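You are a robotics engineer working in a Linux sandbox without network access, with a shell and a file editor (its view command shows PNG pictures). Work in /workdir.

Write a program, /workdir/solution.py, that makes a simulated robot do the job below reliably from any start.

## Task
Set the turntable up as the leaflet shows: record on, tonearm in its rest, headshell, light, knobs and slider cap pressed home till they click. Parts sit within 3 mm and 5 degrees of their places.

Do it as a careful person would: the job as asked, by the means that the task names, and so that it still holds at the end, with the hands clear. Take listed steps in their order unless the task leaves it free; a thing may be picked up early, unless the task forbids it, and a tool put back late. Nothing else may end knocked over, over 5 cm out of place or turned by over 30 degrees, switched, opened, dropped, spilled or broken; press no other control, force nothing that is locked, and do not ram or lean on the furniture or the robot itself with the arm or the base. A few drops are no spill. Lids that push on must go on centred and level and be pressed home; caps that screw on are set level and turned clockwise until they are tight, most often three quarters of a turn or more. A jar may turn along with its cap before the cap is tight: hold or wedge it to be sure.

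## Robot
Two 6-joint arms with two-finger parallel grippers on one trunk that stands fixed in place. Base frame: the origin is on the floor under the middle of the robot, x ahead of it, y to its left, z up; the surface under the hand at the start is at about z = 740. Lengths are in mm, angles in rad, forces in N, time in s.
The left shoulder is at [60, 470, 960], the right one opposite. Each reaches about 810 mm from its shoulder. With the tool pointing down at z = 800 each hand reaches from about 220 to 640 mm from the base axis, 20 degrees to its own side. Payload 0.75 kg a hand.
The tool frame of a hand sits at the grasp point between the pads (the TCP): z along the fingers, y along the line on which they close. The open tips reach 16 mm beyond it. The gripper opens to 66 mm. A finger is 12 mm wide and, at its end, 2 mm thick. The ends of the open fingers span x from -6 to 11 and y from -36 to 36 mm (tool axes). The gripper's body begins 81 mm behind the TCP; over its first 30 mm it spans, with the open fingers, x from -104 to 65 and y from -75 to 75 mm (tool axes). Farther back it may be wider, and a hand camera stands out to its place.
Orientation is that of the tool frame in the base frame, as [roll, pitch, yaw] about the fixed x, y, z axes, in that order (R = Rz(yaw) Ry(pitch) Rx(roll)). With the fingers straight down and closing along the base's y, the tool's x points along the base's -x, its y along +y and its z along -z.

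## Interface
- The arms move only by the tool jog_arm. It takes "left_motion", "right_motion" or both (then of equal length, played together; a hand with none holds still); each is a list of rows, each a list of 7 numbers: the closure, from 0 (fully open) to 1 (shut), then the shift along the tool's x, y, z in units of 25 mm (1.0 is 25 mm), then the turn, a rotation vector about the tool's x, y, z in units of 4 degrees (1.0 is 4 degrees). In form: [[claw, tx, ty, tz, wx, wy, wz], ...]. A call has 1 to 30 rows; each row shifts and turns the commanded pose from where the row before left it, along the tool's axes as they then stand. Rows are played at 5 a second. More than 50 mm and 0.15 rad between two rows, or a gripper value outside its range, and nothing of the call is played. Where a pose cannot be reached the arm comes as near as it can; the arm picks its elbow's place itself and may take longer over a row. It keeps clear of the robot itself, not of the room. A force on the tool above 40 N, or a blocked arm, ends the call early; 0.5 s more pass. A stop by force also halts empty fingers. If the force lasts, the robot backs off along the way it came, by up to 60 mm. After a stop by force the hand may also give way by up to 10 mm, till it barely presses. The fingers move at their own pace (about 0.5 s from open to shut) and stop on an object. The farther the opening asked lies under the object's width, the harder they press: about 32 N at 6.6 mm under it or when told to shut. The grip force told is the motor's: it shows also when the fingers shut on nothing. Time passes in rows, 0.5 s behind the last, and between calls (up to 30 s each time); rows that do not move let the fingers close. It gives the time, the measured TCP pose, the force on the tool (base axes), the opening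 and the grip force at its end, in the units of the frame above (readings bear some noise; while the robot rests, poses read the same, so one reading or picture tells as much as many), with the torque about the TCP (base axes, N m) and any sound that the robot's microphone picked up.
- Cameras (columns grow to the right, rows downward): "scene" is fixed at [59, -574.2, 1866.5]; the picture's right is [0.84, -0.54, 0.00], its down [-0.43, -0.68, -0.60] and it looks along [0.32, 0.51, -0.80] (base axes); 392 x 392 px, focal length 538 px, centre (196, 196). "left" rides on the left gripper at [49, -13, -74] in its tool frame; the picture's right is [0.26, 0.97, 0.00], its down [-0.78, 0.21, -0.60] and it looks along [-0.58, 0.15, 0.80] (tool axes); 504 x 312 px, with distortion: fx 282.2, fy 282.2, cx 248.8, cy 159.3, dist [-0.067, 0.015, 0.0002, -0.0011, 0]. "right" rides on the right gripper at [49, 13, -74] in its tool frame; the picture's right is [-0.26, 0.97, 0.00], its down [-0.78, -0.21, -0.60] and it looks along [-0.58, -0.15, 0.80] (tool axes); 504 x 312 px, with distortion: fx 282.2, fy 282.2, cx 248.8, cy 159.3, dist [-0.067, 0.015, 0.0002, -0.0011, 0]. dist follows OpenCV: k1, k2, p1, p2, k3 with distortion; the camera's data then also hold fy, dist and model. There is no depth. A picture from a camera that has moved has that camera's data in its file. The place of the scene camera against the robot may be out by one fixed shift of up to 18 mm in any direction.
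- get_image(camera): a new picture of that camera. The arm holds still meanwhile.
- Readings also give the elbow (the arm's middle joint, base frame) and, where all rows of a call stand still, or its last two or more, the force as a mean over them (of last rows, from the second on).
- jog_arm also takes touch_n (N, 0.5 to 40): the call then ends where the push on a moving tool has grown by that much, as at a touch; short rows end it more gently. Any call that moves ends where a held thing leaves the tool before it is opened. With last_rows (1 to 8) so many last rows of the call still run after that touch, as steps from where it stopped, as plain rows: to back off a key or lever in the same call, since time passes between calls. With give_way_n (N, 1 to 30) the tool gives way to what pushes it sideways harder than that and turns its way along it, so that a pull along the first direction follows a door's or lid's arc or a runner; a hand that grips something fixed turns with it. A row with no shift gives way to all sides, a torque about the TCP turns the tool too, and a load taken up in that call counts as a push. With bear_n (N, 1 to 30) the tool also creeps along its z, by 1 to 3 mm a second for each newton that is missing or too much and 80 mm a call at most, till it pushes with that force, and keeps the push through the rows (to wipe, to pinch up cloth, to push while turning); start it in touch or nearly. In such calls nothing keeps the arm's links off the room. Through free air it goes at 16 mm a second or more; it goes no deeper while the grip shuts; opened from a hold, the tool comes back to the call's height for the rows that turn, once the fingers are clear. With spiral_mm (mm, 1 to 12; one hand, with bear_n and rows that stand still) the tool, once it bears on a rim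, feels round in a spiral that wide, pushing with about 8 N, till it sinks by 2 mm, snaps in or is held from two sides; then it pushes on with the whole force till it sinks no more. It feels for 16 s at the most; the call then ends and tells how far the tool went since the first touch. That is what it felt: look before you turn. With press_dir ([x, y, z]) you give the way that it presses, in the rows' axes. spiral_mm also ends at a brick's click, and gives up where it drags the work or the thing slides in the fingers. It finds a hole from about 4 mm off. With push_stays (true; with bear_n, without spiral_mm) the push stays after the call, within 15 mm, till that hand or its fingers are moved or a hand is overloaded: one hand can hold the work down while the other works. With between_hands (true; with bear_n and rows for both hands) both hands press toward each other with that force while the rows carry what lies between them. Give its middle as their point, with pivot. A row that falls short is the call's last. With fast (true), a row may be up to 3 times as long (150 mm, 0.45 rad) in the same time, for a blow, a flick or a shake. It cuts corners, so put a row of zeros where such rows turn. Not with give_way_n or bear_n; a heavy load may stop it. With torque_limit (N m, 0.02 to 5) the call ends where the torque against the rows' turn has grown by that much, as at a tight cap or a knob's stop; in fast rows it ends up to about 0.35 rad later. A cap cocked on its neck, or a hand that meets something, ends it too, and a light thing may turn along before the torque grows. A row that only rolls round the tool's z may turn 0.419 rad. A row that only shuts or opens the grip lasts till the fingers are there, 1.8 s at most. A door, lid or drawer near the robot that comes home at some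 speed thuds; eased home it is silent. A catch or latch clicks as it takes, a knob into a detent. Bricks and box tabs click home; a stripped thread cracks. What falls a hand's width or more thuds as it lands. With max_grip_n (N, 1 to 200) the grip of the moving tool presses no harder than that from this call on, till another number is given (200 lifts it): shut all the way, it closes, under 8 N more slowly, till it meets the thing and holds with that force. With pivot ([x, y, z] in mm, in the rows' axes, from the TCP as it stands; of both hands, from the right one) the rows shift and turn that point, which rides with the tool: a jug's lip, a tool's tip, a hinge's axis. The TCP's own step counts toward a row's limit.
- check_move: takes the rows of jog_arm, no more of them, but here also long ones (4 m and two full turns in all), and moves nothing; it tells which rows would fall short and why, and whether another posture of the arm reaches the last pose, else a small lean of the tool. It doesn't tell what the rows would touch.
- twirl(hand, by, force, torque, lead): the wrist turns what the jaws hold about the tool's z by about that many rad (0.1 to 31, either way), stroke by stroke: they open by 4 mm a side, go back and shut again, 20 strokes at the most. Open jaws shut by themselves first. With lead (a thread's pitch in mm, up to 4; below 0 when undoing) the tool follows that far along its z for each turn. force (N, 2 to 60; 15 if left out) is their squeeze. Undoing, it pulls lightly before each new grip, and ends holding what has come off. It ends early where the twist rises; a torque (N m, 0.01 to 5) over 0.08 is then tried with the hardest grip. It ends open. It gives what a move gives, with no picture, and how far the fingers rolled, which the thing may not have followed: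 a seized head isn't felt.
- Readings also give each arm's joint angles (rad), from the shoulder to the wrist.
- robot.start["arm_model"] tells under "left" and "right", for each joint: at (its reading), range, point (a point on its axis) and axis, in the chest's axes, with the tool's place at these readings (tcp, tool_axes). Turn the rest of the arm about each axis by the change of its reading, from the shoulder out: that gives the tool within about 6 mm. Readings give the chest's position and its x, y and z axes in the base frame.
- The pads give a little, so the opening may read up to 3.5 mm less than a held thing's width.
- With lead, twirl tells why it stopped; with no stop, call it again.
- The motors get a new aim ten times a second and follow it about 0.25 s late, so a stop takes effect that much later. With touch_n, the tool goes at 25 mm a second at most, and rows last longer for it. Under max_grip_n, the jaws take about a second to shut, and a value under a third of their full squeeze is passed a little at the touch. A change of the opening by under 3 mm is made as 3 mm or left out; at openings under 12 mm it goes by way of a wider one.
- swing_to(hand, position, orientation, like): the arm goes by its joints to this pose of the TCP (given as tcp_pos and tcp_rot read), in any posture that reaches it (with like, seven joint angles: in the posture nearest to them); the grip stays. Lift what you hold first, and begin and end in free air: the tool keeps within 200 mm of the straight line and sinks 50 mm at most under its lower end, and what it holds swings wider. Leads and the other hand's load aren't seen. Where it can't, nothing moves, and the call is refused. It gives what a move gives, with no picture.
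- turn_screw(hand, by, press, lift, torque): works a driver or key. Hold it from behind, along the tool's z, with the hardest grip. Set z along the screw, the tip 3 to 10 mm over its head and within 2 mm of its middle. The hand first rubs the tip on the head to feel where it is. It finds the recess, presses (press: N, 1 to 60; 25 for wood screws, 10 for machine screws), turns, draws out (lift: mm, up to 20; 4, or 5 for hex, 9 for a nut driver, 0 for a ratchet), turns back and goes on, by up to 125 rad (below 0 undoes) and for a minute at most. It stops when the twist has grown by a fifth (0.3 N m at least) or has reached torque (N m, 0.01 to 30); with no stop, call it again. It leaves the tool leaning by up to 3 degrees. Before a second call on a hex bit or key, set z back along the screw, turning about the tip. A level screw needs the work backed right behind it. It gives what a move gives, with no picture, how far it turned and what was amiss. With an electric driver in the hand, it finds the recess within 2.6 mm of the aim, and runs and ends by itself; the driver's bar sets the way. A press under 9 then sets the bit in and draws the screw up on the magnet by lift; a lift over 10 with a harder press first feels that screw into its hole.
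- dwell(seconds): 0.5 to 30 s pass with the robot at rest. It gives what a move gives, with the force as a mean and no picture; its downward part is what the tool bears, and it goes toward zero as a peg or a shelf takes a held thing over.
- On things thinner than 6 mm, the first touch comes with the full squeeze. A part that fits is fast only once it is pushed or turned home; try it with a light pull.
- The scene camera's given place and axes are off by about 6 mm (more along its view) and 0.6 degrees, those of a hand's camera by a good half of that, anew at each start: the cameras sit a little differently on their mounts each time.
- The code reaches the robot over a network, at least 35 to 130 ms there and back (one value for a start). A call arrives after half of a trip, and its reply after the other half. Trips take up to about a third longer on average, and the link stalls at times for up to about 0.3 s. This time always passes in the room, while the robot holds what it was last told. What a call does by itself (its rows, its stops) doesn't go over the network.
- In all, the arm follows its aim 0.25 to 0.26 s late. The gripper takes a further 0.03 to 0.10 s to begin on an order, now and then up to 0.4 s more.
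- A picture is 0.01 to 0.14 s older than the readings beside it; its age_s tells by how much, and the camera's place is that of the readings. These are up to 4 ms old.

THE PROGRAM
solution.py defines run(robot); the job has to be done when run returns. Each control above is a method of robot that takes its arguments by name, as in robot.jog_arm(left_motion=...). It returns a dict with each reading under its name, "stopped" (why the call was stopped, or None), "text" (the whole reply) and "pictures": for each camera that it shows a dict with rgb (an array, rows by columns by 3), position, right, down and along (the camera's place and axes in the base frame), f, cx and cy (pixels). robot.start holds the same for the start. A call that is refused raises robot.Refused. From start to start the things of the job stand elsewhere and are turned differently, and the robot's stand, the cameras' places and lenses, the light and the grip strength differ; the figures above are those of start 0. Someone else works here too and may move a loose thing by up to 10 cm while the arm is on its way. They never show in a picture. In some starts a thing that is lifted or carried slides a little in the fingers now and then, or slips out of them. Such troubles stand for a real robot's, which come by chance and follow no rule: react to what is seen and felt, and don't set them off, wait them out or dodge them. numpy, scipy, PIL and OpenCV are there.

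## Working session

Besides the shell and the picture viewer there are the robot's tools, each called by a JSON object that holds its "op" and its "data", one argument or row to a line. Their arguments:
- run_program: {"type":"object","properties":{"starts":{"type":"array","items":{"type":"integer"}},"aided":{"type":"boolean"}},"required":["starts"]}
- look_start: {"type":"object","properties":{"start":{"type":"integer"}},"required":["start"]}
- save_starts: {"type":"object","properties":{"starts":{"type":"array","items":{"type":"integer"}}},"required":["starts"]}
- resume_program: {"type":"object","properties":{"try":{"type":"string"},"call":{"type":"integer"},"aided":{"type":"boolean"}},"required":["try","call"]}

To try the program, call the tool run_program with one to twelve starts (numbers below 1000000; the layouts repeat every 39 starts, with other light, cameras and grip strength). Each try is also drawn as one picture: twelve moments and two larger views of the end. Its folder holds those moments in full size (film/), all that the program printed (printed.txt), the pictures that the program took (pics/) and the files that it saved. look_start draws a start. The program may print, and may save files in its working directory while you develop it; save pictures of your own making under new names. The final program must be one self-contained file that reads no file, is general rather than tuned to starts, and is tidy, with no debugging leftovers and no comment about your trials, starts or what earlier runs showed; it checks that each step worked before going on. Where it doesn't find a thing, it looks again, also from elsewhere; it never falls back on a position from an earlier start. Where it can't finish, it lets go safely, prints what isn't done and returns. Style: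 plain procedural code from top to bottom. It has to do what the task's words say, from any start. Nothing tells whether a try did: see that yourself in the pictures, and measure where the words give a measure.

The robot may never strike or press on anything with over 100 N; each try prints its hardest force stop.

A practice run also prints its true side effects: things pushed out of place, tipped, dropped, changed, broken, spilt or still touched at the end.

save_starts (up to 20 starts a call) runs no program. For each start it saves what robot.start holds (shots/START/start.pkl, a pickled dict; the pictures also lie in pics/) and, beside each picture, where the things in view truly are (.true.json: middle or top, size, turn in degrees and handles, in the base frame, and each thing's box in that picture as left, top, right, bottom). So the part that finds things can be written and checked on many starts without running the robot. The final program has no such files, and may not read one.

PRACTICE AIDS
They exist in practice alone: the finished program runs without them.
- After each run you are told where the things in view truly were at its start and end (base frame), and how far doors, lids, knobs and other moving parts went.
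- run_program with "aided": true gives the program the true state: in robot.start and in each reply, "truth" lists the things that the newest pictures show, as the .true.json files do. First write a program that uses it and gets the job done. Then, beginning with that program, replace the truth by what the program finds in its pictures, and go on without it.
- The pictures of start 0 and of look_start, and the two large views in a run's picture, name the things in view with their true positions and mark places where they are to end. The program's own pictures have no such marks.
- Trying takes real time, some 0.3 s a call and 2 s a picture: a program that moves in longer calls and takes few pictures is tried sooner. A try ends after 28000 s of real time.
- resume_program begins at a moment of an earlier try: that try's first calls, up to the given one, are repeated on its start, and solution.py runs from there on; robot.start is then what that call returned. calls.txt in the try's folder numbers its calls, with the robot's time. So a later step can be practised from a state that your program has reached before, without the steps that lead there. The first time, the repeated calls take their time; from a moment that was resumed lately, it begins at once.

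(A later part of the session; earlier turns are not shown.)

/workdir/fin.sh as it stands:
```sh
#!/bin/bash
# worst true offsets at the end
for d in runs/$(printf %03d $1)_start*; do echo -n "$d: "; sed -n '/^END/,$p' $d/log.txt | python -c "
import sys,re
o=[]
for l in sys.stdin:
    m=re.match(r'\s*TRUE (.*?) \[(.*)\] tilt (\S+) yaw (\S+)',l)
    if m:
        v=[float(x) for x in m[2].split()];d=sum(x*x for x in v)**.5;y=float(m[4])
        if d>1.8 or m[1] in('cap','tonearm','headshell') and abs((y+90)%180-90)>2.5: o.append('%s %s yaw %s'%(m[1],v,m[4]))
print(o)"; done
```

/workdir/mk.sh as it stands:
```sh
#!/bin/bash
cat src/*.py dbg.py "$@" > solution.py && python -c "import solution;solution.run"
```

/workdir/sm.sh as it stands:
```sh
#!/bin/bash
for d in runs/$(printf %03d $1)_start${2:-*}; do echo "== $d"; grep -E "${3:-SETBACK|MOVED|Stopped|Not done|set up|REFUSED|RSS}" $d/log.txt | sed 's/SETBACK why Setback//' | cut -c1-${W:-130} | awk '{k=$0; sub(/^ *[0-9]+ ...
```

{"op": "run_program", "data": {
  "starts": [230,231,232,233,234,235,236,237,238,239,240,241]
}}

```text
start 230: the program ran to its end; ended at 1547 s after 848 calls; force stops 0; side effects: none; picture: runs/046_start230/film.png
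truly, at the start (base frame, mm): turntable base middle [560.0, 56.0, 780.0], turned -90.0 degrees; spindle hub middle [365.0, 231.0, 761.0], turned 176.0 degrees; platter middle [448.0, 366.0, 747.0], turned 80.0 degrees; slipmat middle [616.0, 376.0, 832.0], turned -105.0 degrees; single adapter middle [393.0, 110.0, 748.0], turned -61.0 degrees; vinyl record middle [672.0, 361.0, 835.0], turned -105.0 degrees; tonearm middle [556.0, -184.0, 753.0], turned -88.0 degrees; counterweight middle [558.0, -274.0, 770.0], turned -79.0 degrees; headshell middle [407.0, -158.0, 749.0], turned -85.0 degrees; target light middle [406.0, -93.0, 747.0], turned -135.0 degrees; red knob middle [344.0, -142.0, 749.0], turned 43.0 degrees; yellow knob middle [405.0, 0.0, 749.0], turned 66.0 degrees; blue knob middle [448.0, -249.0, 749.0], turned 28.0 degrees; slider cap middle [695.0, -136.0, 747.0], turned 39.0 degrees; parts block middle [582.0, -268.0, 750.0], turned -79.0 degrees
truly, at the end (base frame, mm): turntable base middle [554.0, 33.0, 780.0], turned -85.0 degrees; spindle hub middle [560.0, 97.0, 808.0], turned -18.0 degrees; platter middle [560.0, 97.0, 799.0], turned 166.0 degrees; single adapter middle [560.0, 97.0, 817.0], turned -35.0 degrees; vinyl record middle [560.0, 97.0, 810.0], turned 93.0 degrees; tonearm middle [584.0, -23.0, 810.0], turned -85.0 degrees; counterweight middle [637.0, -19.0, 816.0], turned -85.0 degrees; headshell middle [492.0, -31.0, 812.0], turned -85.0 degrees; target light middle [470.0, 21.0, 813.0], turned 91.0 degrees; red knob middle [637.0, -87.0, 797.0], turned -42.0 degrees; yellow knob middle [587.0, -91.0, 797.0], turned 26.0 degrees; blue knob middle [537.0, -95.0, 797.0], turned -28.0 degrees; slider cap middle [485.0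, -100.0, 796.0], turned -86.0 degrees
The turntable is set up.

start 231: the simulator could not run this start; take another

start 232: the simulator could not run this start; take another

start 233: the simulator could not run this start; take another

start 234: the simulator could not run this start; take another

start 235: the program ran to its end; ended at 1039 s after 600 calls; force stops 0; side effects: none; picture: runs/046_start235/film.png
truly, at the start (base frame, mm): turntable base middle [444.0, -72.0, 780.0], turned -85.0 degrees; spindle hub middle [224.0, -39.0, 761.0], turned 52.0 degrees; platter middle [306.0, 262.0, 747.0], turned -179.0 degrees; slipmat middle [444.0, 210.0, 832.0], turned -88.0 degrees; single adapter middle [247.0, 127.0, 748.0], turned -120.0 degrees; vinyl record middle [503.0, 212.0, 835.0], turned -88.0 degrees; tonearm middle [435.0, -280.0, 753.0], turned -90.0 degrees; counterweight middle [406.0, -387.0, 770.0], turned -123.0 degrees; headshell middle [312.0, -313.0, 749.0], turned -104.0 degrees; target light middle [489.0, -323.0, 747.0], turned 178.0 degrees; red knob middle [295.0, -398.0, 749.0], turned -48.0 degrees; yellow knob middle [318.0, 150.0, 749.0], turned 119.0 degrees; blue knob middle [237.0, -113.0, 749.0], turned -54.0 degrees; slider cap middle [270.0, -190.0, 747.0], turned -60.0 degrees; record rack middle [474.0, 211.0, 760.0], turned -88.0 degrees; parts block middle [427.0, -400.0, 750.0], turned -123.0 degrees
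truly, at the end (base frame, mm): turntable base middle [444.0, -72.0, 780.0], turned -85.0 degrees; spindle hub middle [450.0, -7.0, 808.0], turned -60.0 degrees; single adapter middle [450.0, -7.0, 817.0], turned 86.0 degrees; vinyl record middle [450.0, -7.0, 810.0], turned -140.0 degrees; tonearm middle [474.0, -128.0, 810.0], turned -85.0 degrees; counterweight middle [527.0, -123.0, 816.0], turned 95.0 degrees; headshell middle [381.0, -135.0, 812.0], turned -86.0 degrees; target light middle [361.0, -84.0, 813.0], turned -69.0 degrees; red knob middle [527.0, -191.0, 797.0], turned 108.0 degrees; yellow knob middle [477.0, -196.0, 797.0], turned 24.0 degrees; blue knob middle [427.0, -200.0, 797.0], turned 10.0 degrees; slider cap middle [376.0, -205.0, 796.0], turned -84.0 degrees
The turntable is set up.

start 236: the program ran to its end; ended at 1072 s after 606 calls; force stops 0; side effects: none; picture: runs/046_start236/film.png
truly, at the start (base frame, mm): turntable base middle [523.0, 13.0, 780.0], turned -94.0 degrees; spindle hub middle [319.0, 113.0, 761.0], turned 148.0 degrees; platter middle [366.0, 302.0, 747.0], turned -94.0 degrees; slipmat middle [523.0, 329.0, 832.0], turned -94.0 degrees; single adapter middle [332.0, 17.0, 748.0], turned -176.0 degrees; vinyl record middle [581.0, 325.0, 835.0], turned -94.0 degrees; tonearm middle [525.0, -190.0, 753.0], turned -86.0 degrees; counterweight middle [546.0, -259.0, 770.0], turned -89.0 degrees; headshell middle [350.0, -158.0, 749.0], turned -93.0 degrees; target light middle [331.0, -285.0, 747.0], turned -79.0 degrees; red knob middle [663.0, -317.0, 749.0], turned 99.0 degrees; yellow knob middle [334.0, -116.0, 749.0], turned 89.0 degrees; blue knob middle [331.0, -201.0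, 749.0], turned -125.0 degrees; slider cap middle [377.0, -278.0, 747.0], turned -118.0 degrees; parts block middle [571.0, -257.0, 750.0], turned -89.0 degrees; record rack middle [553.0, 327.0, 760.0], turned -94.0 degrees
truly, at the end (base frame, mm): turntable base middle [523.0, 13.0, 780.0], turned -94.0 degrees; platter middle [539.0, 76.0, 799.0], turned 125.0 degrees; vinyl record middle [538.0, 77.0, 810.0], turned 40.0 degrees; tonearm middle [544.0, -46.0, 810.0], turned -94.0 degrees; counterweight middle [596.0, -50.0, 816.0], turned -94.0 degrees; headshell middle [451.0, -39.0, 812.0], turned -95.0 degrees; red knob middle [587.0, -117.0, 797.0], turned 126.0 degrees; yellow knob middle [537.0, -114.0, 797.0], turned -79.0 degrees; blue knob middle [487.0, -111.0, 797.0], turned 80.0 degrees; slider cap middle [435.0, -107.0, 796.0], turned -95.0 degrees
The turntable is set up.

start 237: the program ran to its end; ended at 1157 s after 608 calls; force stops 0; side effects: none; picture: runs/046_start237/film.png
truly, at the start (base frame, mm): turntable base middle [518.0, -42.0, 780.0], turned -93.0 degrees; spindle hub middle [352.0, 161.0, 761.0], turned -167.0 degrees; platter middle [399.0, 328.0, 747.0], turned -67.0 degrees; slipmat middle [551.0, 265.0, 832.0], turned -82.0 degrees; single adapter middle [364.0, 75.0, 748.0], turned -78.0 degrees; vinyl record middle [608.0, 273.0, 835.0], turned -82.0 degrees; tonearm middle [529.0, -257.0, 753.0], turned -89.0 degrees; counterweight middle [571.0, -341.0, 770.0], turned -78.0 degrees; headshell middle [397.0, -278.0, 749.0], turned -107.0 degrees; target light middle [339.0, -299.0, 747.0], turned -102.0 degrees; red knob middle [397.0, -410.0, 749.0], turned -30.0 degrees;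 yellow knob middle [371.0, -200.0, 749.0], turned 79.0 degrees; blue knob middle [315.0, -58.0, 749.0], turned -144.0 degrees; slider cap middle [295.0, -217.0, 747.0], turned 86.0 degrees; parts block middle [595.0, -335.0, 750.0], turned -78.0 degrees
truly, at the end (base frame, mm): turntable base middle [518.0, -42.0, 780.0], turned -93.0 degrees; spindle hub middle [533.0, 21.0, 808.0], turned 101.0 degrees; platter middle [533.0, 21.0, 799.0], turned 90.0 degrees; single adapter middle [533.0, 22.0, 817.0], turned -119.0 degrees; vinyl record middle [533.0, 22.0, 810.0], turned 24.0 degrees; tonearm middle [540.0, -101.0, 810.0], turned -93.0 degrees; counterweight middle [594.0, -104.0, 816.0], turned -93.0 degrees; headshell middle [447.0, -95.0, 812.0], turned -93.0 degrees; target light middle [434.0, -42.0, 813.0], turned -168.0 degrees; red knob middle [584.0, -171.0, 797.0], turned -173.0 degrees; yellow knob middle [534.0, -169.0, 797.0], turned -71.0 degrees; blue knob middle [484.0, -166.0, 797.0], turned -98.0 degrees; slider cap middle [432.0, -164.0, 796.0], turned -94.0 degrees
The turntable is set up.

start 238: the program ran to its end; ended at 1143 s after 609 calls; force stops 0; side effects: none; picture: runs/046_start238/film.png
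truly, at the start (base frame, mm): turntable base middle [525.0, 35.0, 780.0], turned -89.0 degrees; spindle hub middle [340.0, 201.0, 761.0], turned 11.0 degrees; platter middle [388.0, 382.0, 747.0], turned 82.0 degrees; slipmat middle [551.0, 318.0, 832.0], turned -73.0 degrees; single adapter middle [315.0, 101.0, 748.0], turned 5.0 degrees; vinyl record middle [607.0, 335.0, 835.0], turned -73.0 degrees; tonearm middle [556.0, -177.0, 753.0], turned -78.0 degrees; counterweight middle [535.0, -271.0, 770.0], turned -90.0 degrees; headshell middle [321.0, -92.0, 749.0], turned -81.0 degrees; target light middle [655.0, -263.0, 747.0], turned 166.0 degrees; red knob middle [432.0, -167.0, 749.0], turned 84.0 degrees; yellow knob middle [389.0, -237.0, 749.0], turned -82.0 degrees; blue knob middle [327.0, -246.0, 749.0], turned 24.0 degrees; slider cap middle [587.0, -355.0, 747.0], turned 105.0 degrees; parts block middle [560.0, -270.0, 750.0], turned -90.0 degrees; record rack middle [580.0, 327.0, 760.0], turned -73.0 degrees
truly, at the end (base frame, mm): turntable base middle [524.0, 34.0, 780.0], turned -90.0 degrees; spindle hub middle [535.0, 98.0, 808.0], turned -141.0 degrees; platter middle [535.0, 98.0, 799.0], turned -170.0 degrees; single adapter middle [535.0, 98.0, 817.0], turned 104.0 degrees; vinyl record middle [535.0, 99.0, 810.0], turned 28.0 degrees; tonearm middle [550.0, -24.0, 810.0], turned -89.0 degrees; counterweight middle [602.0, -23.0, 816.0], turned -89.0 degrees; headshell middle [457.0, -25.0, 812.0], turned -89.0 degrees; target light middle [440.0, 29.0, 813.0], turned -159.0 degrees; red knob middle [597.0, -91.0, 797.0], turned 25.0 degrees; yellow knob middle [547.0, -92.0, 797.0], turned 161.0 degrees; blue knob middle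 [497.0, -92.0, 797.0], turned -125.0 degrees; slider cap middle [445.0, -92.0, 796.0], turned -90.0 degrees
The turntable is set up.

start 239: the program ran to its end; ended at 1394 s after 783 calls; force stops 0; side effects: none; picture: runs/046_start239/film.png
truly, at the start (base frame, mm): turntable base middle [554.0, 22.0, 780.0], turned 97.0 degrees; spindle hub middle [452.0, 243.0, 761.0], turned 178.0 degrees; platter middle [418.0, 376.0, 747.0], turned 86.0 degrees; slipmat middle [603.0, 307.0, 832.0], turned -72.0 degrees; single adapter middle [336.0, 149.0, 748.0], turned 170.0 degrees; vinyl record middle [658.0, 325.0, 835.0], turned -72.0 degrees; tonearm middle [564.0, -215.0, 753.0], turned -89.0 degrees; counterweight middle [573.0, -285.0, 770.0], turned -99.0 degrees; headshell middle [419.0, -184.0, 749.0], turned -112.0 degrees; target light middle [478.0, -321.0, 747.0], turned 118.0 degrees; red knob middle [353.0, 76.0, 749.0], turned -16.0 degrees; yellow knob middle [423.0, -297.0, 749.0], turned -48.0 degrees; blue knob middle [344.0, -126.0, 749.0], turned 75.0 degrees; slider cap middle [317.0, -6.0, 747.0], turned -111.0 degrees; parts block middle [598.0, -288.0, 750.0], turned -99.0 degrees; record rack middle [631.0, 316.0, 760.0], turned -72.0 degrees
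truly, at the end (base frame, mm): turntable base middle [552.0, 22.0, 780.0], turned 97.0 degrees; platter middle [548.0, -44.0, 799.0], turned -12.0 degrees; single adapter middle [548.0, -43.0, 817.0], turned 138.0 degrees; vinyl record middle [548.0, -43.0, 810.0], turned -97.0 degrees; tonearm middle [520.0, 76.0, 810.0], turned 96.0 degrees; counterweight middle [467.0, 70.0, 816.0], turned -83.0 degrees; headshell middle [613.0, 87.0, 812.0], turned 96.0 degrees; target light middle [635.0, 36.0, 813.0], turned 98.0 degrees; red knob middle [465.0, 138.0, 797.0], turned 1.0 degrees; yellow knob middle [515.0, 144.0, 797.0], turned 131.0 degrees; blue knob middle [565.0, 150.0, 797.0], turned 111.0 degrees; slider cap middle [616.0, 157.0, 796.0], turned 97.0 degrees
The turntable is set up.

start 240: the program ran to its end; ended at 1032 s after 588 calls; force stops 0; side effects: none; picture: runs/046_start240/film.png
truly, at the start (base frame, mm): turntable base middle [537.0, -35.0, 780.0], turned -86.0 degrees; spindle hub middle [307.0, 110.0, 761.0], turned -89.0 degrees; platter middle [413.0, 306.0, 747.0], turned 84.0 degrees; slipmat middle [587.0, 263.0, 832.0], turned -85.0 degrees; single adapter middle [342.0, -66.0, 748.0], turned 105.0 degrees; vinyl record middle [645.0, 268.0, 835.0], turned -85.0 degrees; tonearm middle [556.0, -240.0, 753.0], turned -87.0 degrees; counterweight middle [546.0, -309.0, 770.0], turned -94.0 degrees; headshell middle [338.0, -183.0, 749.0], turned -88.0 degrees; target light middle [319.0, -278.0, 747.0], turned 151.0 degrees; red knob middle [569.0, -395.0, 749.0], turned 109.0 degrees; yellow knob middle [410.0, -321.0, 749.0], turned -80.0 degrees; blue knob middle [383.0, -121.0, 749.0], turned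 -33.0 degrees; slider cap middle [440.0, -412.0, 747.0], turned -113.0 degrees; parts block middle [571.0, -310.0, 750.0], turned -94.0 degrees; record rack middle [616.0, 265.0, 760.0], turned -85.0 degrees
truly, at the end (base frame, mm): turntable base middle [537.0, -35.0, 780.0], turned -86.0 degrees; spindle hub middle [544.0, 29.0, 808.0], turned 14.0 degrees; platter middle [545.0, 29.0, 799.0], turned -26.0 degrees; single adapter middle [544.0, 29.0, 817.0], turned 129.0 degrees; vinyl record middle [544.0, 29.0, 810.0], turned 5.0 degrees; tonearm middle [565.0, -91.0, 810.0], turned -87.0 degrees; counterweight middle [617.0, -88.0, 816.0], turned -87.0 degrees; headshell middle [472.0, -97.0, 812.0], turned -87.0 degrees; target light middle [453.0, -45.0, 813.0], turned -161.0 degrees; red knob middle [617.0, -156.0, 797.0], turned 162.0 degrees; yellow knob middle [567.0, -160.0, 797.0], turned 133.0 degrees; blue knob middle [517.0, -163.0, 797.0], turned -49.0 degrees; slider cap middle [465.0, -166.0, 796.0], turned -87.0 degrees
The turntable is set up.

start 241: the program ran to its end; ended at 803 s after 452 calls; force stops 0; side effects: none; picture: runs/046_start241/film.png
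truly, at the start (base frame, mm): turntable base middle [475.0, -81.0, 780.0], turned 93.0 degrees; spindle hub middle [301.0, 29.0, 761.0], turned 165.0 degrees; platter middle [355.0, 216.0, 747.0], turned -15.0 degrees; slipmat middle [512.0, 239.0, 832.0], turned -98.0 degrees; single adapter middle [304.0, -61.0, 748.0], turned -48.0 degrees; vinyl record middle [570.0, 231.0, 835.0], turned -98.0 degrees; tonearm middle [499.0, -292.0, 753.0], turned -92.0 degrees; counterweight middle [507.0, -360.0, 770.0], turned -92.0 degrees; headshell middle [281.0, -244.0, 749.0], turned -104.0 degrees; target light middle [278.0, -295.0, 747.0], turned -23.0 degrees; red knob middle [381.0, -365.0, 749.0], turned -65.0 degrees; yellow knob middle [386.0, -297.0, 749.0], turned 68.0 degrees; blue knob middle [263.0, -152.0, 749.0], turned -131.0 degrees; slider cap middle [314.0, -446.0, 747.0], turned -125.0 degrees; record rack middle [542.0, 235.0, 760.0], turned -98.0 degrees; parts block middle [532.0, -360.0, 750.0], turned -92.0 degrees
truly, at the end (base frame, mm): turntable base middle [536.0, -18.0, 780.0], turned 100.0 degrees; single adapter middle [535.0, -82.0, 817.0], turned -58.0 degrees; vinyl record middle [535.0, -82.0, 810.0], turned -105.0 degrees; tonearm middle [502.0, 35.0, 812.0], turned 99.0 degrees; headshell middle [281.0, -244.0, 749.0], turned -104.0 degrees; target light middle [278.0, -295.0, 747.0], turned -23.0 degrees; red knob middle [381.0, -365.0, 749.0], turned -65.0 degrees; yellow knob middle [386.0, -297.0, 749.0], turned 68.0 degrees; blue knob middle [263.0, -152.0, 749.0], turned -131.0 degrees; slider cap middle [314.0, -446.0, 747.0], turned -125.0 degrees
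Stopped: no headway with the headshell (there is no way to bring the headshell to its place)
Not done: headshell, red knob, yellow knob, blue knob, cap, light
```

View /workdir/runs/046_start241/film.png

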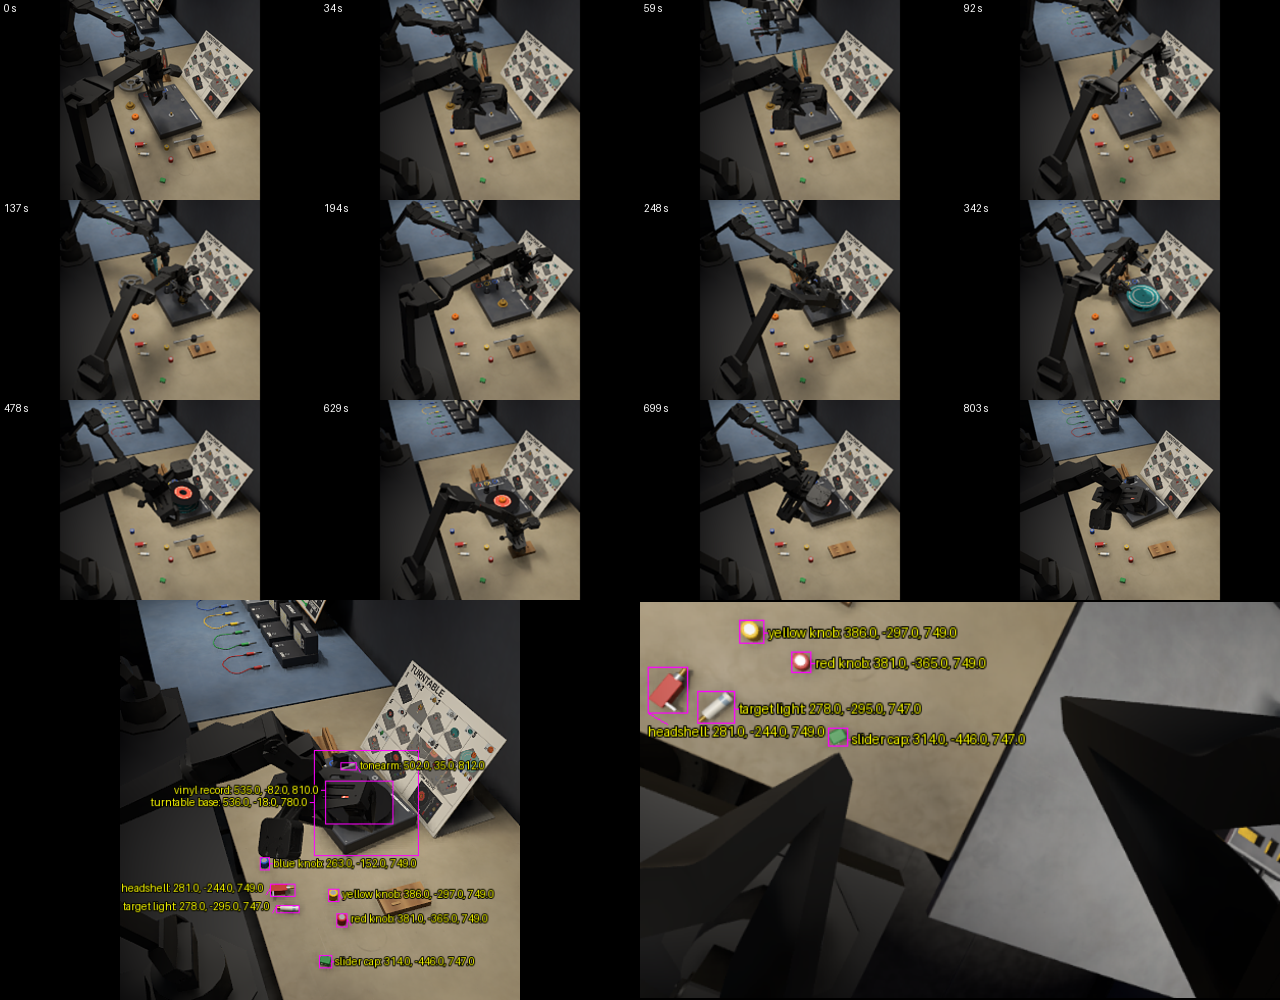

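```bash
cd /workdir; ls -d runs/046*; ls runs/046_start231 runs/046_start241; df -h . | tail -1; free -m; du -sh runs; cat runs/046_start241/printed.txt; tail -40 runs/046_start241/calls.txt
```

```text
runs/046_start230
runs/046_start231
runs/046_start232
runs/046_start233
runs/046_start234
runs/046_start235
runs/046_start236
runs/046_start237
runs/046_start238
runs/046_start239
runs/046_start240
runs/046_start241
runs/046_start231:
pics
printed.txt
solution.py

runs/046_start241:
calls.txt
film
film.png
pics
printed.txt
solution.py
/dev/vda        252G   11G   71G  14% /
               total        used        free      shared  buff/cache   available
Mem:            3984         380        3565          13         279        3603
Swap:              0           0           0
9.2G	runs
Stopped: no headway with the headshell (there is no way to bring the headshell to its place)
Not done: headshell, red knob, yellow knob, blue knob, cap, light
411 727.3 s swing_to
412 728.7 s jog_arm
413 730.3 s jog_arm
414 730.5 s get_image
415 735.8 s swing_to
416 737.1 s jog_arm
417 737.4 s get_image
418 742.3 s swing_to
419 743.7 s jog_arm
420 745.9 s jog_arm
421 746.2 s get_image
422 747.8 s swing_to
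423 749.1 s jog_arm
424 749.4 s get_image
425 754.0 s swing_to
426 755.4 s jog_arm
427 755.7 s get_image
428 760.4 s swing_to
429 761.7 s jog_arm
430 762.0 s get_image
431 767.2 s swing_to
432 768.6 s jog_arm
433 768.8 s get_image
434 770.5 s swing_to
435 771.9 s jog_arm
436 772.1 s get_image
437 777.4 s swing_to
438 778.9 s jog_arm
439 779.2 s get_image
440 783.7 s swing_to
441 785.1 s jog_arm
442 785.4 s get_image
443 789.9 s swing_to
444 791.3 s jog_arm
445 791.5 s get_image
446 793.1 s swing_to
447 794.5 s jog_arm
448 794.7 s get_image
449 801.2 s swing_to
450 803.2 s swing_to
```

```bash
cd /workdir && cat runs/046_start231/printed.txt; ls runs/046_start231/pics | wc -l; ./mk.sh; rm -rf runs/00* runs/01* runs/02* 2>/dev/null; du -sh runs
```

```text
52
8.6G	runs
```

{"op": "run_program", "data": {
  "starts": [241,231,232,233,234,242,243,244],
  "aided": true
}}

```text
start 241: the program ran to its end; ended at 1320 s after 819 calls; force stops 0; side effects: none; picture: runs/047_start241/film.png
truly, at the start (base frame, mm): turntable base middle [475.0, -81.0, 780.0], turned 93.0 degrees; spindle hub middle [301.0, 29.0, 761.0], turned 165.0 degrees; platter middle [355.0, 216.0, 747.0], turned -15.0 degrees; slipmat middle [512.0, 239.0, 832.0], turned -98.0 degrees; single adapter middle [304.0, -61.0, 748.0], turned -48.0 degrees; vinyl record middle [570.0, 231.0, 835.0], turned -98.0 degrees; tonearm middle [499.0, -292.0, 753.0], turned -92.0 degrees; counterweight middle [507.0, -360.0, 770.0], turned -92.0 degrees; headshell middle [281.0, -244.0, 749.0], turned -104.0 degrees; target light middle [278.0, -295.0, 747.0], turned -23.0 degrees; red knob middle [381.0, -365.0, 749.0], turned -65.0 degrees; yellow knob middle [386.0,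 -297.0, 749.0], turned 68.0 degrees; blue knob middle [263.0, -152.0, 749.0], turned -131.0 degrees; slider cap middle [314.0, -446.0, 747.0], turned -125.0 degrees; record rack middle [542.0, 235.0, 760.0], turned -98.0 degrees; parts block middle [532.0, -360.0, 750.0], turned -92.0 degrees
truly, at the end (base frame, mm): turntable base middle [473.0, -79.0, 780.0], turned 93.0 degrees; spindle hub middle [465.0, -144.0, 808.0], turned 133.0 degrees; single adapter middle [465.0, -144.0, 817.0], turned -1.0 degrees; vinyl record middle [464.0, -145.0, 810.0], turned -115.0 degrees; tonearm middle [444.0, -23.0, 810.0], turned 94.0 degrees; headshell middle [537.0, -17.0, 812.0], turned 94.0 degrees; target light middle [308.0, -125.0, 765.0], turned -153.0 degrees; blue knob middle [493.0, 48.0, 797.0], turned -67.0 degrees; slider cap middle [545.0, 51.0, 796.0], turned 93.0 degrees

start 231: the program ran to its end; ended at 1160 s after 689 calls; force stops 0; side effects: none; picture: runs/047_start231/film.png
truly, at the start (base frame, mm): turntable base middle [535.0, -20.0, 780.0], turned -89.0 degrees; spindle hub middle [365.0, 142.0, 761.0], turned -146.0 degrees; platter middle [419.0, 277.0, 747.0], turned -86.0 degrees; slipmat middle [593.0, 265.0, 832.0], turned -99.0 degrees; single adapter middle [356.0, 17.0, 748.0], turned -154.0 degrees; vinyl record middle [650.0, 255.0, 835.0], turned -99.0 degrees; tonearm middle [570.0, -254.0, 753.0], turned -83.0 degrees; counterweight middle [499.0, -331.0, 770.0], turned -86.0 degrees; headshell middle [428.0, -245.0, 749.0], turned -76.0 degrees; target light middle [733.0, -277.0, 747.0], turned -40.0 degrees; red knob middle [419.0, -319.0, 749.0], turned 83.0 degrees; yellow knob middle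 [357.0, -52.0, 749.0], turned -155.0 degrees; blue knob middle [305.0, 42.0, 749.0], turned 4.0 degrees; slider cap middle [699.0, -377.0, 747.0], turned 128.0 degrees; parts block middle [524.0, -329.0, 750.0], turned -86.0 degrees; record rack middle [622.0, 260.0, 760.0], turned -99.0 degrees
truly, at the end (base frame, mm): turntable base middle [533.0, -21.0, 780.0], turned -90.0 degrees; platter middle [544.0, 43.0, 799.0], turned -11.0 degrees; single adapter middle [544.0, 43.0, 817.0], turned -124.0 degrees; vinyl record middle [544.0, 44.0, 810.0], turned -91.0 degrees; tonearm middle [558.0, -79.0, 810.0], turned -90.0 degrees; counterweight middle [610.0, -79.0, 816.0], turned -90.0 degrees; headshell middle [465.0, -79.0, 812.0], turned -90.0 degrees; target light middle [448.0, -25.0, 813.0], turned 136.0 degrees; red knob middle [605.0, -147.0, 797.0], turned -29.0 degrees; yellow knob middle [555.0, -147.0, 797.0], turned -170.0 degrees; blue knob middle [505.0, -147.0, 797.0], turned -26.0 degrees; slider cap middle [453.0, -147.0, 796.0], turned -90.0 degrees

start 232: the program ran to its end; ended at 1013 s after 620 calls; force stops 0; side effects: none; picture: runs/047_start232/film.png
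truly, at the start (base frame, mm): turntable base middle [470.0, 117.0, 780.0], turned -84.0 degrees; spindle hub middle [289.0, 253.0, 761.0], turned -102.0 degrees; platter middle [311.0, 435.0, 747.0], turned -92.0 degrees; slipmat middle [487.0, 431.0, 832.0], turned -104.0 degrees; single adapter middle [284.0, 152.0, 748.0], turned 147.0 degrees; vinyl record middle [543.0, 417.0, 835.0], turned -104.0 degrees; tonearm middle [495.0, -90.0, 753.0], turned -90.0 degrees; counterweight middle [522.0, -187.0, 770.0], turned -94.0 degrees; headshell middle [332.0, -89.0, 749.0], turned -96.0 degrees; target light middle [609.0, -81.0, 747.0], turned 178.0 degrees; red knob middle [290.0, 23.0, 749.0], turned -12.0 degrees; yellow knob middle [307.0, 312.0, 749.0], turned 86.0 degrees; blue knob middle [265.0, -74.0, 749.0], turned 109.0 degrees; slider cap middle [409.0, -251.0, 747.0], turned 169.0 degrees; parts block middle [547.0, -188.0, 750.0], turned -94.0 degrees
truly, at the end (base frame, mm): turntable base middle [468.0, 115.0, 780.0], turned -85.0 degrees; spindle hub middle [475.0, 180.0, 808.0], turned 114.0 degrees; platter middle [475.0, 180.0, 799.0], turned 16.0 degrees; single adapter middle [474.0, 181.0, 817.0], turned -66.0 degrees; vinyl record middle [474.0, 181.0, 810.0], turned 36.0 degrees; tonearm middle [499.0, 60.0, 810.0], turned -85.0 degrees; counterweight middle [552.0, 65.0, 816.0], turned -85.0 degrees; headshell middle [406.0, 52.0, 812.0], turned -85.0 degrees; target light middle [385.0, 103.0, 813.0], turned -99.0 degrees; red knob middle [552.0, -3.0, 797.0], turned -77.0 degrees; yellow knob middle [502.0, -8.0, 797.0], turned -57.0 degrees; blue knob middle [452.0, -13.0, 797.0], turned -173.0 degrees; slider cap middle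 [401.0, -17.0, 796.0], turned -86.0 degrees

start 233: the program ran to its end; ended at 1171 s after 677 calls; force stops 0; side effects: none; picture: runs/047_start233/film.png
truly, at the start (base frame, mm): turntable base middle [546.0, 123.0, 780.0], turned -98.0 degrees; spindle hub middle [350.0, 265.0, 761.0], turned -160.0 degrees; platter middle [383.0, 442.0, 747.0], turned -17.0 degrees; slipmat middle [580.0, 410.0, 832.0], turned -96.0 degrees; single adapter middle [346.0, 135.0, 748.0], turned -63.0 degrees; vinyl record middle [638.0, 404.0, 835.0], turned -96.0 degrees; tonearm middle [537.0, -128.0, 753.0], turned -91.0 degrees; counterweight middle [544.0, -227.0, 770.0], turned -61.0 degrees; headshell middle [308.0, -1.0, 749.0], turned -103.0 degrees; target light middle [675.0, -142.0, 747.0], turned -161.0 degrees; red knob middle [382.0, -81.0, 749.0], turned -149.0 degrees; yellow knob middle [370.0, 7.0, 749.0], turned 113.0 degrees; blue knob middle [374.0, -125.0, 749.0], turned -3.0 degrees; slider cap middle [469.0, -169.0, 747.0], turned 81.0 degrees; parts block middle [566.0, -214.0, 750.0], turned -61.0 degrees; record rack middle [610.0, 407.0, 760.0], turned -96.0 degrees
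truly, at the end (base frame, mm): turntable base middle [545.0, 123.0, 780.0], turned -98.0 degrees; spindle hub middle [566.0, 184.0, 808.0], turned 71.0 degrees; platter middle [566.0, 185.0, 799.0], turned -146.0 degrees; single adapter middle [566.0, 185.0, 817.0], turned -42.0 degrees; vinyl record middle [566.0, 185.0, 810.0], turned 65.0 degrees; tonearm middle [562.0, 62.0, 810.0], turned -98.0 degrees; counterweight middle [614.0, 55.0, 816.0], turned 82.0 degrees; headshell middle [470.0, 75.0, 812.0], turned -98.0 degrees; target light middle [461.0, 130.0, 813.0], turned -110.0 degrees; red knob middle [599.0, -12.0, 797.0], turned -107.0 degrees; yellow knob middle [549.0, -5.0, 797.0], turned 124.0 degrees; blue knob middle [500.0, 2.0, 797.0], turned 48.0 degrees; slider cap middle [448.0, 9.0, 796.0], turned -100.0 degrees

start 234: the program ran to its end; ended at 971 s after 593 calls; force stops 0; side effects: none; picture: runs/047_start234/film.png
truly, at the start (base frame, mm): turntable base middle [445.0, 23.0, 780.0], turned -89.0 degrees; spindle hub middle [261.0, 150.0, 761.0], turned -90.0 degrees; platter middle [344.0, 335.0, 747.0], turned 169.0 degrees; slipmat middle [526.0, 295.0, 832.0], turned -89.0 degrees; single adapter middle [266.0, 21.0, 748.0], turned 7.0 degrees; vinyl record middle [584.0, 296.0, 835.0], turned -89.0 degrees; tonearm middle [532.0, -180.0, 753.0], turned -87.0 degrees; counterweight middle [431.0, -250.0, 770.0], turned -91.0 degrees; headshell middle [261.0, -153.0, 749.0], turned -76.0 degrees; target light middle [590.0, 84.0, 747.0], turned 75.0 degrees; red knob middle [348.0, -237.0, 749.0], turned 176.0 degrees; yellow knob middle [274.0, 211.0, 749.0], turned 7.0 degrees; blue knob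 middle [252.0, 73.0, 749.0], turned -176.0 degrees; slider cap middle [372.0, -176.0, 747.0], turned 38.0 degrees; record rack middle [556.0, 296.0, 760.0], turned -89.0 degrees; parts block middle [456.0, -250.0, 750.0], turned -91.0 degrees
truly, at the end (base frame, mm): turntable base middle [446.0, 23.0, 780.0], turned -89.0 degrees; spindle hub middle [456.0, 87.0, 808.0], turned 35.0 degrees; platter middle [456.0, 87.0, 799.0], turned -107.0 degrees; slipmat middle [456.0, 87.0, 808.0], turned 20.0 degrees; single adapter middle [456.0, 87.0, 817.0], turned 68.0 degrees; vinyl record middle [456.0, 88.0, 810.0], turned -129.0 degrees; tonearm middle [472.0, -34.0, 810.0], turned -89.0 degrees; counterweight middle [524.0, -34.0, 816.0], turned 91.0 degrees; headshell middle [378.0, -35.0, 812.0], turned -90.0 degrees; target light middle [361.0, 18.0, 813.0], turned 139.0 degrees; red knob middle [520.0, -101.0, 797.0], turned -52.0 degrees; yellow knob middle [470.0, -102.0, 797.0], turned 107.0 degrees; blue knob middle [420.0, -103.0, 797.0], turned 86.0 degrees; slider cap middle [368.0, -104.0, 796.0], turned -89.0 degrees

start 242: the program ran to its end; ended at 1044 s after 648 calls; force stops 0; side effects: none; picture: runs/047_start242/film.png
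truly, at the start (base frame, mm): turntable base middle [497.0, 24.0, 780.0], turned -97.0 degrees; spindle hub middle [305.0, 169.0, 761.0], turned -101.0 degrees; platter middle [338.0, 327.0, 747.0], turned 23.0 degrees; slipmat middle [518.0, 320.0, 832.0], turned -80.0 degrees; single adapter middle [327.0, 87.0, 748.0], turned -140.0 degrees; vinyl record middle [575.0, 330.0, 835.0], turned -80.0 degrees; tonearm middle [539.0, -206.0, 753.0], turned -84.0 degrees; counterweight middle [475.0, -308.0, 770.0], turned -78.0 degrees; headshell middle [313.0, -218.0, 749.0], turned -57.0 degrees; target light middle [672.0, -269.0, 747.0], turned -161.0 degrees; red knob middle [329.0, -112.0, 749.0], turned -86.0 degrees; yellow knob middle [323.0, -30.0, 749.0], turned 113.0 degrees; blue knob middle [311.0, -324.0, 749.0], turned -48.0 degrees; slider cap middle [422.0, -221.0, 747.0], turned -129.0 degrees; parts block middle [499.0, -302.0, 750.0], turned -78.0 degrees
truly, at the end (base frame, mm): turntable base middle [488.0, 33.0, 780.0], turned -93.0 degrees; platter middle [502.0, 97.0, 799.0], turned -100.0 degrees; single adapter middle [502.0, 96.0, 817.0], turned -132.0 degrees; vinyl record middle [502.0, 97.0, 810.0], turned 35.0 degrees; tonearm middle [510.0, -26.0, 810.0], turned -93.0 degrees; counterweight middle [563.0, -29.0, 816.0], turned 87.0 degrees; headshell middle [417.0, -21.0, 811.0], turned -93.0 degrees; target light middle [403.0, 33.0, 813.0], turned -166.0 degrees; red knob middle [553.0, -96.0, 797.0], turned -27.0 degrees; yellow knob middle [504.0, -94.0, 797.0], turned 91.0 degrees; blue knob middle [454.0, -91.0, 797.0], turned -180.0 degrees; slider cap middle [402.0, -89.0, 796.0], turned -95.0 degrees

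start 243: the program ran to its end; ended at 992 s after 628 calls; force stops 0; side effects: none; picture: runs/047_start243/film.png
truly, at the start (base frame, mm): turntable base middle [439.0, 19.0, 780.0], turned -85.0 degrees; spindle hub middle [240.0, 156.0, 761.0], turned -10.0 degrees; platter middle [289.0, 309.0, 747.0], turned -58.0 degrees; slipmat middle [465.0, 333.0, 832.0], turned -106.0 degrees; single adapter middle [266.0, 88.0, 748.0], turned -76.0 degrees; vinyl record middle [521.0, 317.0, 835.0], turned -106.0 degrees; tonearm middle [491.0, -197.0, 753.0], turned -79.0 degrees; counterweight middle [452.0, -292.0, 770.0], turned -80.0 degrees; headshell middle [248.0, -74.0, 749.0], turned -78.0 degrees; target light middle [243.0, 28.0, 747.0], turned 165.0 degrees; red knob middle [366.0, -390.0, 749.0], turned -136.0 degrees; yellow knob middle [315.0, -187.0, 749.0], turned 47.0 degrees; blue knob middle [253.0, -251.0, 749.0], turned 92.0 degrees; slider cap middle [253.0, -21.0, 747.0], turned 111.0 degrees; parts block middle [477.0, -287.0, 750.0], turned -80.0 degrees
truly, at the end (base frame, mm): turntable base middle [438.0, 19.0, 780.0], turned -86.0 degrees; spindle hub middle [445.0, 83.0, 808.0], turned -145.0 degrees; platter middle [446.0, 83.0, 799.0], turned 135.0 degrees; slipmat middle [445.0, 83.0, 808.0], turned -137.0 degrees; single adapter middle [445.0, 83.0, 817.0], turned 7.0 degrees; vinyl record middle [445.0, 84.0, 810.0], turned -136.0 degrees; tonearm middle [468.0, -37.0, 810.0], turned -85.0 degrees; counterweight middle [519.0, -33.0, 816.0], turned 95.0 degrees; headshell middle [375.0, -45.0, 812.0], turned -85.0 degrees; target light middle [354.0, 9.0, 813.0], turned 117.0 degrees; red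 knob middle [520.0, -101.0, 797.0], turned 97.0 degrees; yellow knob middle [470.0, -105.0, 797.0], turned -91.0 degrees; blue knob middle [420.0, -109.0, 797.0], turned -43.0 degrees; slider cap middle [368.0, -113.0, 796.0], turned -87.0 degrees

start 244: the program ran to its end; ended at 1301 s after 755 calls; force stops 0; side effects: none; picture: runs/047_start244/film.png
truly, at the start (base frame, mm): turntable base middle [540.0, 65.0, 780.0], turned -82.0 degrees; spindle hub middle [357.0, 152.0, 761.0], turned -109.0 degrees; platter middle [413.0, 383.0, 747.0], turned -8.0 degrees; slipmat middle [549.0, 373.0, 832.0], turned -92.0 degrees; single adapter middle [362.0, -94.0, 748.0], turned 85.0 degrees; vinyl record middle [607.0, 372.0, 835.0], turned -92.0 degrees; tonearm middle [534.0, -145.0, 753.0], turned -91.0 degrees; counterweight middle [488.0, -221.0, 770.0], turned -93.0 degrees; headshell middle [334.0, -34.0, 749.0], turned -112.0 degrees; target light middle [295.0, -211.0, 747.0], turned 98.0 degrees; red knob middle [420.0, -168.0, 749.0], turned -123.0 degrees; yellow knob middle [368.0, 80.0, 749.0], turned 57.0 degrees; blue knob middle [367.0, 257.0, 749.0], turned 114.0 degrees; slider cap middle [386.0, -255.0, 747.0], turned -178.0 degrees; parts block middle [513.0, -221.0, 750.0], turned -93.0 degrees; record rack middle [579.0, 373.0, 760.0], turned -92.0 degrees
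truly, at the end (base frame, mm): turntable base middle [514.0, 43.0, 780.0], turned -78.0 degrees; spindle hub middle [512.0, 108.0, 808.0], turned -4.0 degrees; slipmat middle [512.0, 108.0, 808.0], turned 48.0 degrees; single adapter middle [512.0, 109.0, 817.0], turned 109.0 degrees; vinyl record middle [513.0, 109.0, 810.0], turned 46.0 degrees; tonearm middle [551.0, -8.0, 810.0], turned -78.0 degrees; counterweight middle [603.0, 3.0, 816.0], turned -78.0 degrees; headshell middle [460.0, -28.0, 812.0], turned -77.0 degrees; target light middle [433.0, 22.0, 812.0], turned -153.0 degrees; red knob middle [611.0, -65.0, 797.0], turned 165.0 degrees; yellow knob middle [562.0, -75.0, 797.0], turned 63.0 degrees; blue knob middle [513.0, -86.0, 797.0], turned -154.0 degrees; slider cap middle [462.0, -97.0, 796.0], turned -77.0 degrees
```

```bash
cd /workdir; ./sm.sh 47 '*' "SETBACK|MOVED|Stopped|Not done|set up|CRASH|look again|towed|force on"; ./fin.sh 47
```

```text
== runs/047_start231
 258  445 towed thing rack wanted [-26.1 10.1 0.0] way [-24.8 10.0 0.5] turn 19.8
 343  590 ('a swing went astray')
The turntable is set up.
== runs/047_start232
The turntable is set up.
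== runs/047_start233
  80   87 look again name slipmat
 235  406 towed thing rack wanted [-27.8 3.2 0.0] way [-27.1 5.0 1.7] turn -19.4
 355  636 ('there is no way to bring the counterweight to its place')
The turntable is set up.
== runs/047_start234
     MOVED 356 tonearm [-1.  1. -4.] turn -2 tilt 90
The turntable is set up.
== runs/047_start241
     MOVED 419 red knob [-12.  16.   1.] turn -1 tilt 0
     MOVED 420 red knob [-32.  43.  -1.] turn 0 tilt 0
 423  700 SETBACK why Missing('red knob')
 648 1081 ("the part doesn't go in")
 655 1110 ('a swing went astray')
 686 1155 SETBACK why Missing('light')
 716 1198 ("the fingers didn't shut on the light as they should")
 722 1208 SETBACK why Missing('light')
   (x5)
Stopped: no headway with the light (light)
Not done: light
== runs/047_start242
  88   96 look again name slipmat
 106  162 ('the hand was stopped')
 117  176 ("the hub isn't in the fingers as it should be")
     MOVED 120 turntable base [-9.  9.  0.] turn 4 tilt 0
 169  255 ('the platter has been moved')
     MOVED 424 tonearm [-1.  0. -4.] turn 0 tilt 90
The turntable is set up.
== runs/047_start243
The turntable is set up.
== runs/047_start244
  81   88 look again name slipmat
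 386  674 towed thing base wanted [-28.3 -28.4 0.0] way [-25.2 -22.0 0.0] turn 4.0
The turntable is set up.
runs/047_start231: []
runs/047_start232: ['tonearm [-0.51, 1.59, -0.85] yaw 0', 'red knob [-1.13, 1.4, -0.4] yaw 8', 'cap [-0.34, 1.75, -0.5] yaw -1']
runs/047_start233: []
runs/047_start234: []
runs/047_start241: ['tonearm [-0.56, 1.53, -0.85] yaw 1', 'red knob [-0.98, 1.56, -0.4] yaw 64']
runs/047_start242: ['headshell [-0.36, 0.07, -1.83] yaw 0']
runs/047_start243: ['headshell [1.45, 0.84, -0.83] yaw 1']
runs/047_start244: []
```

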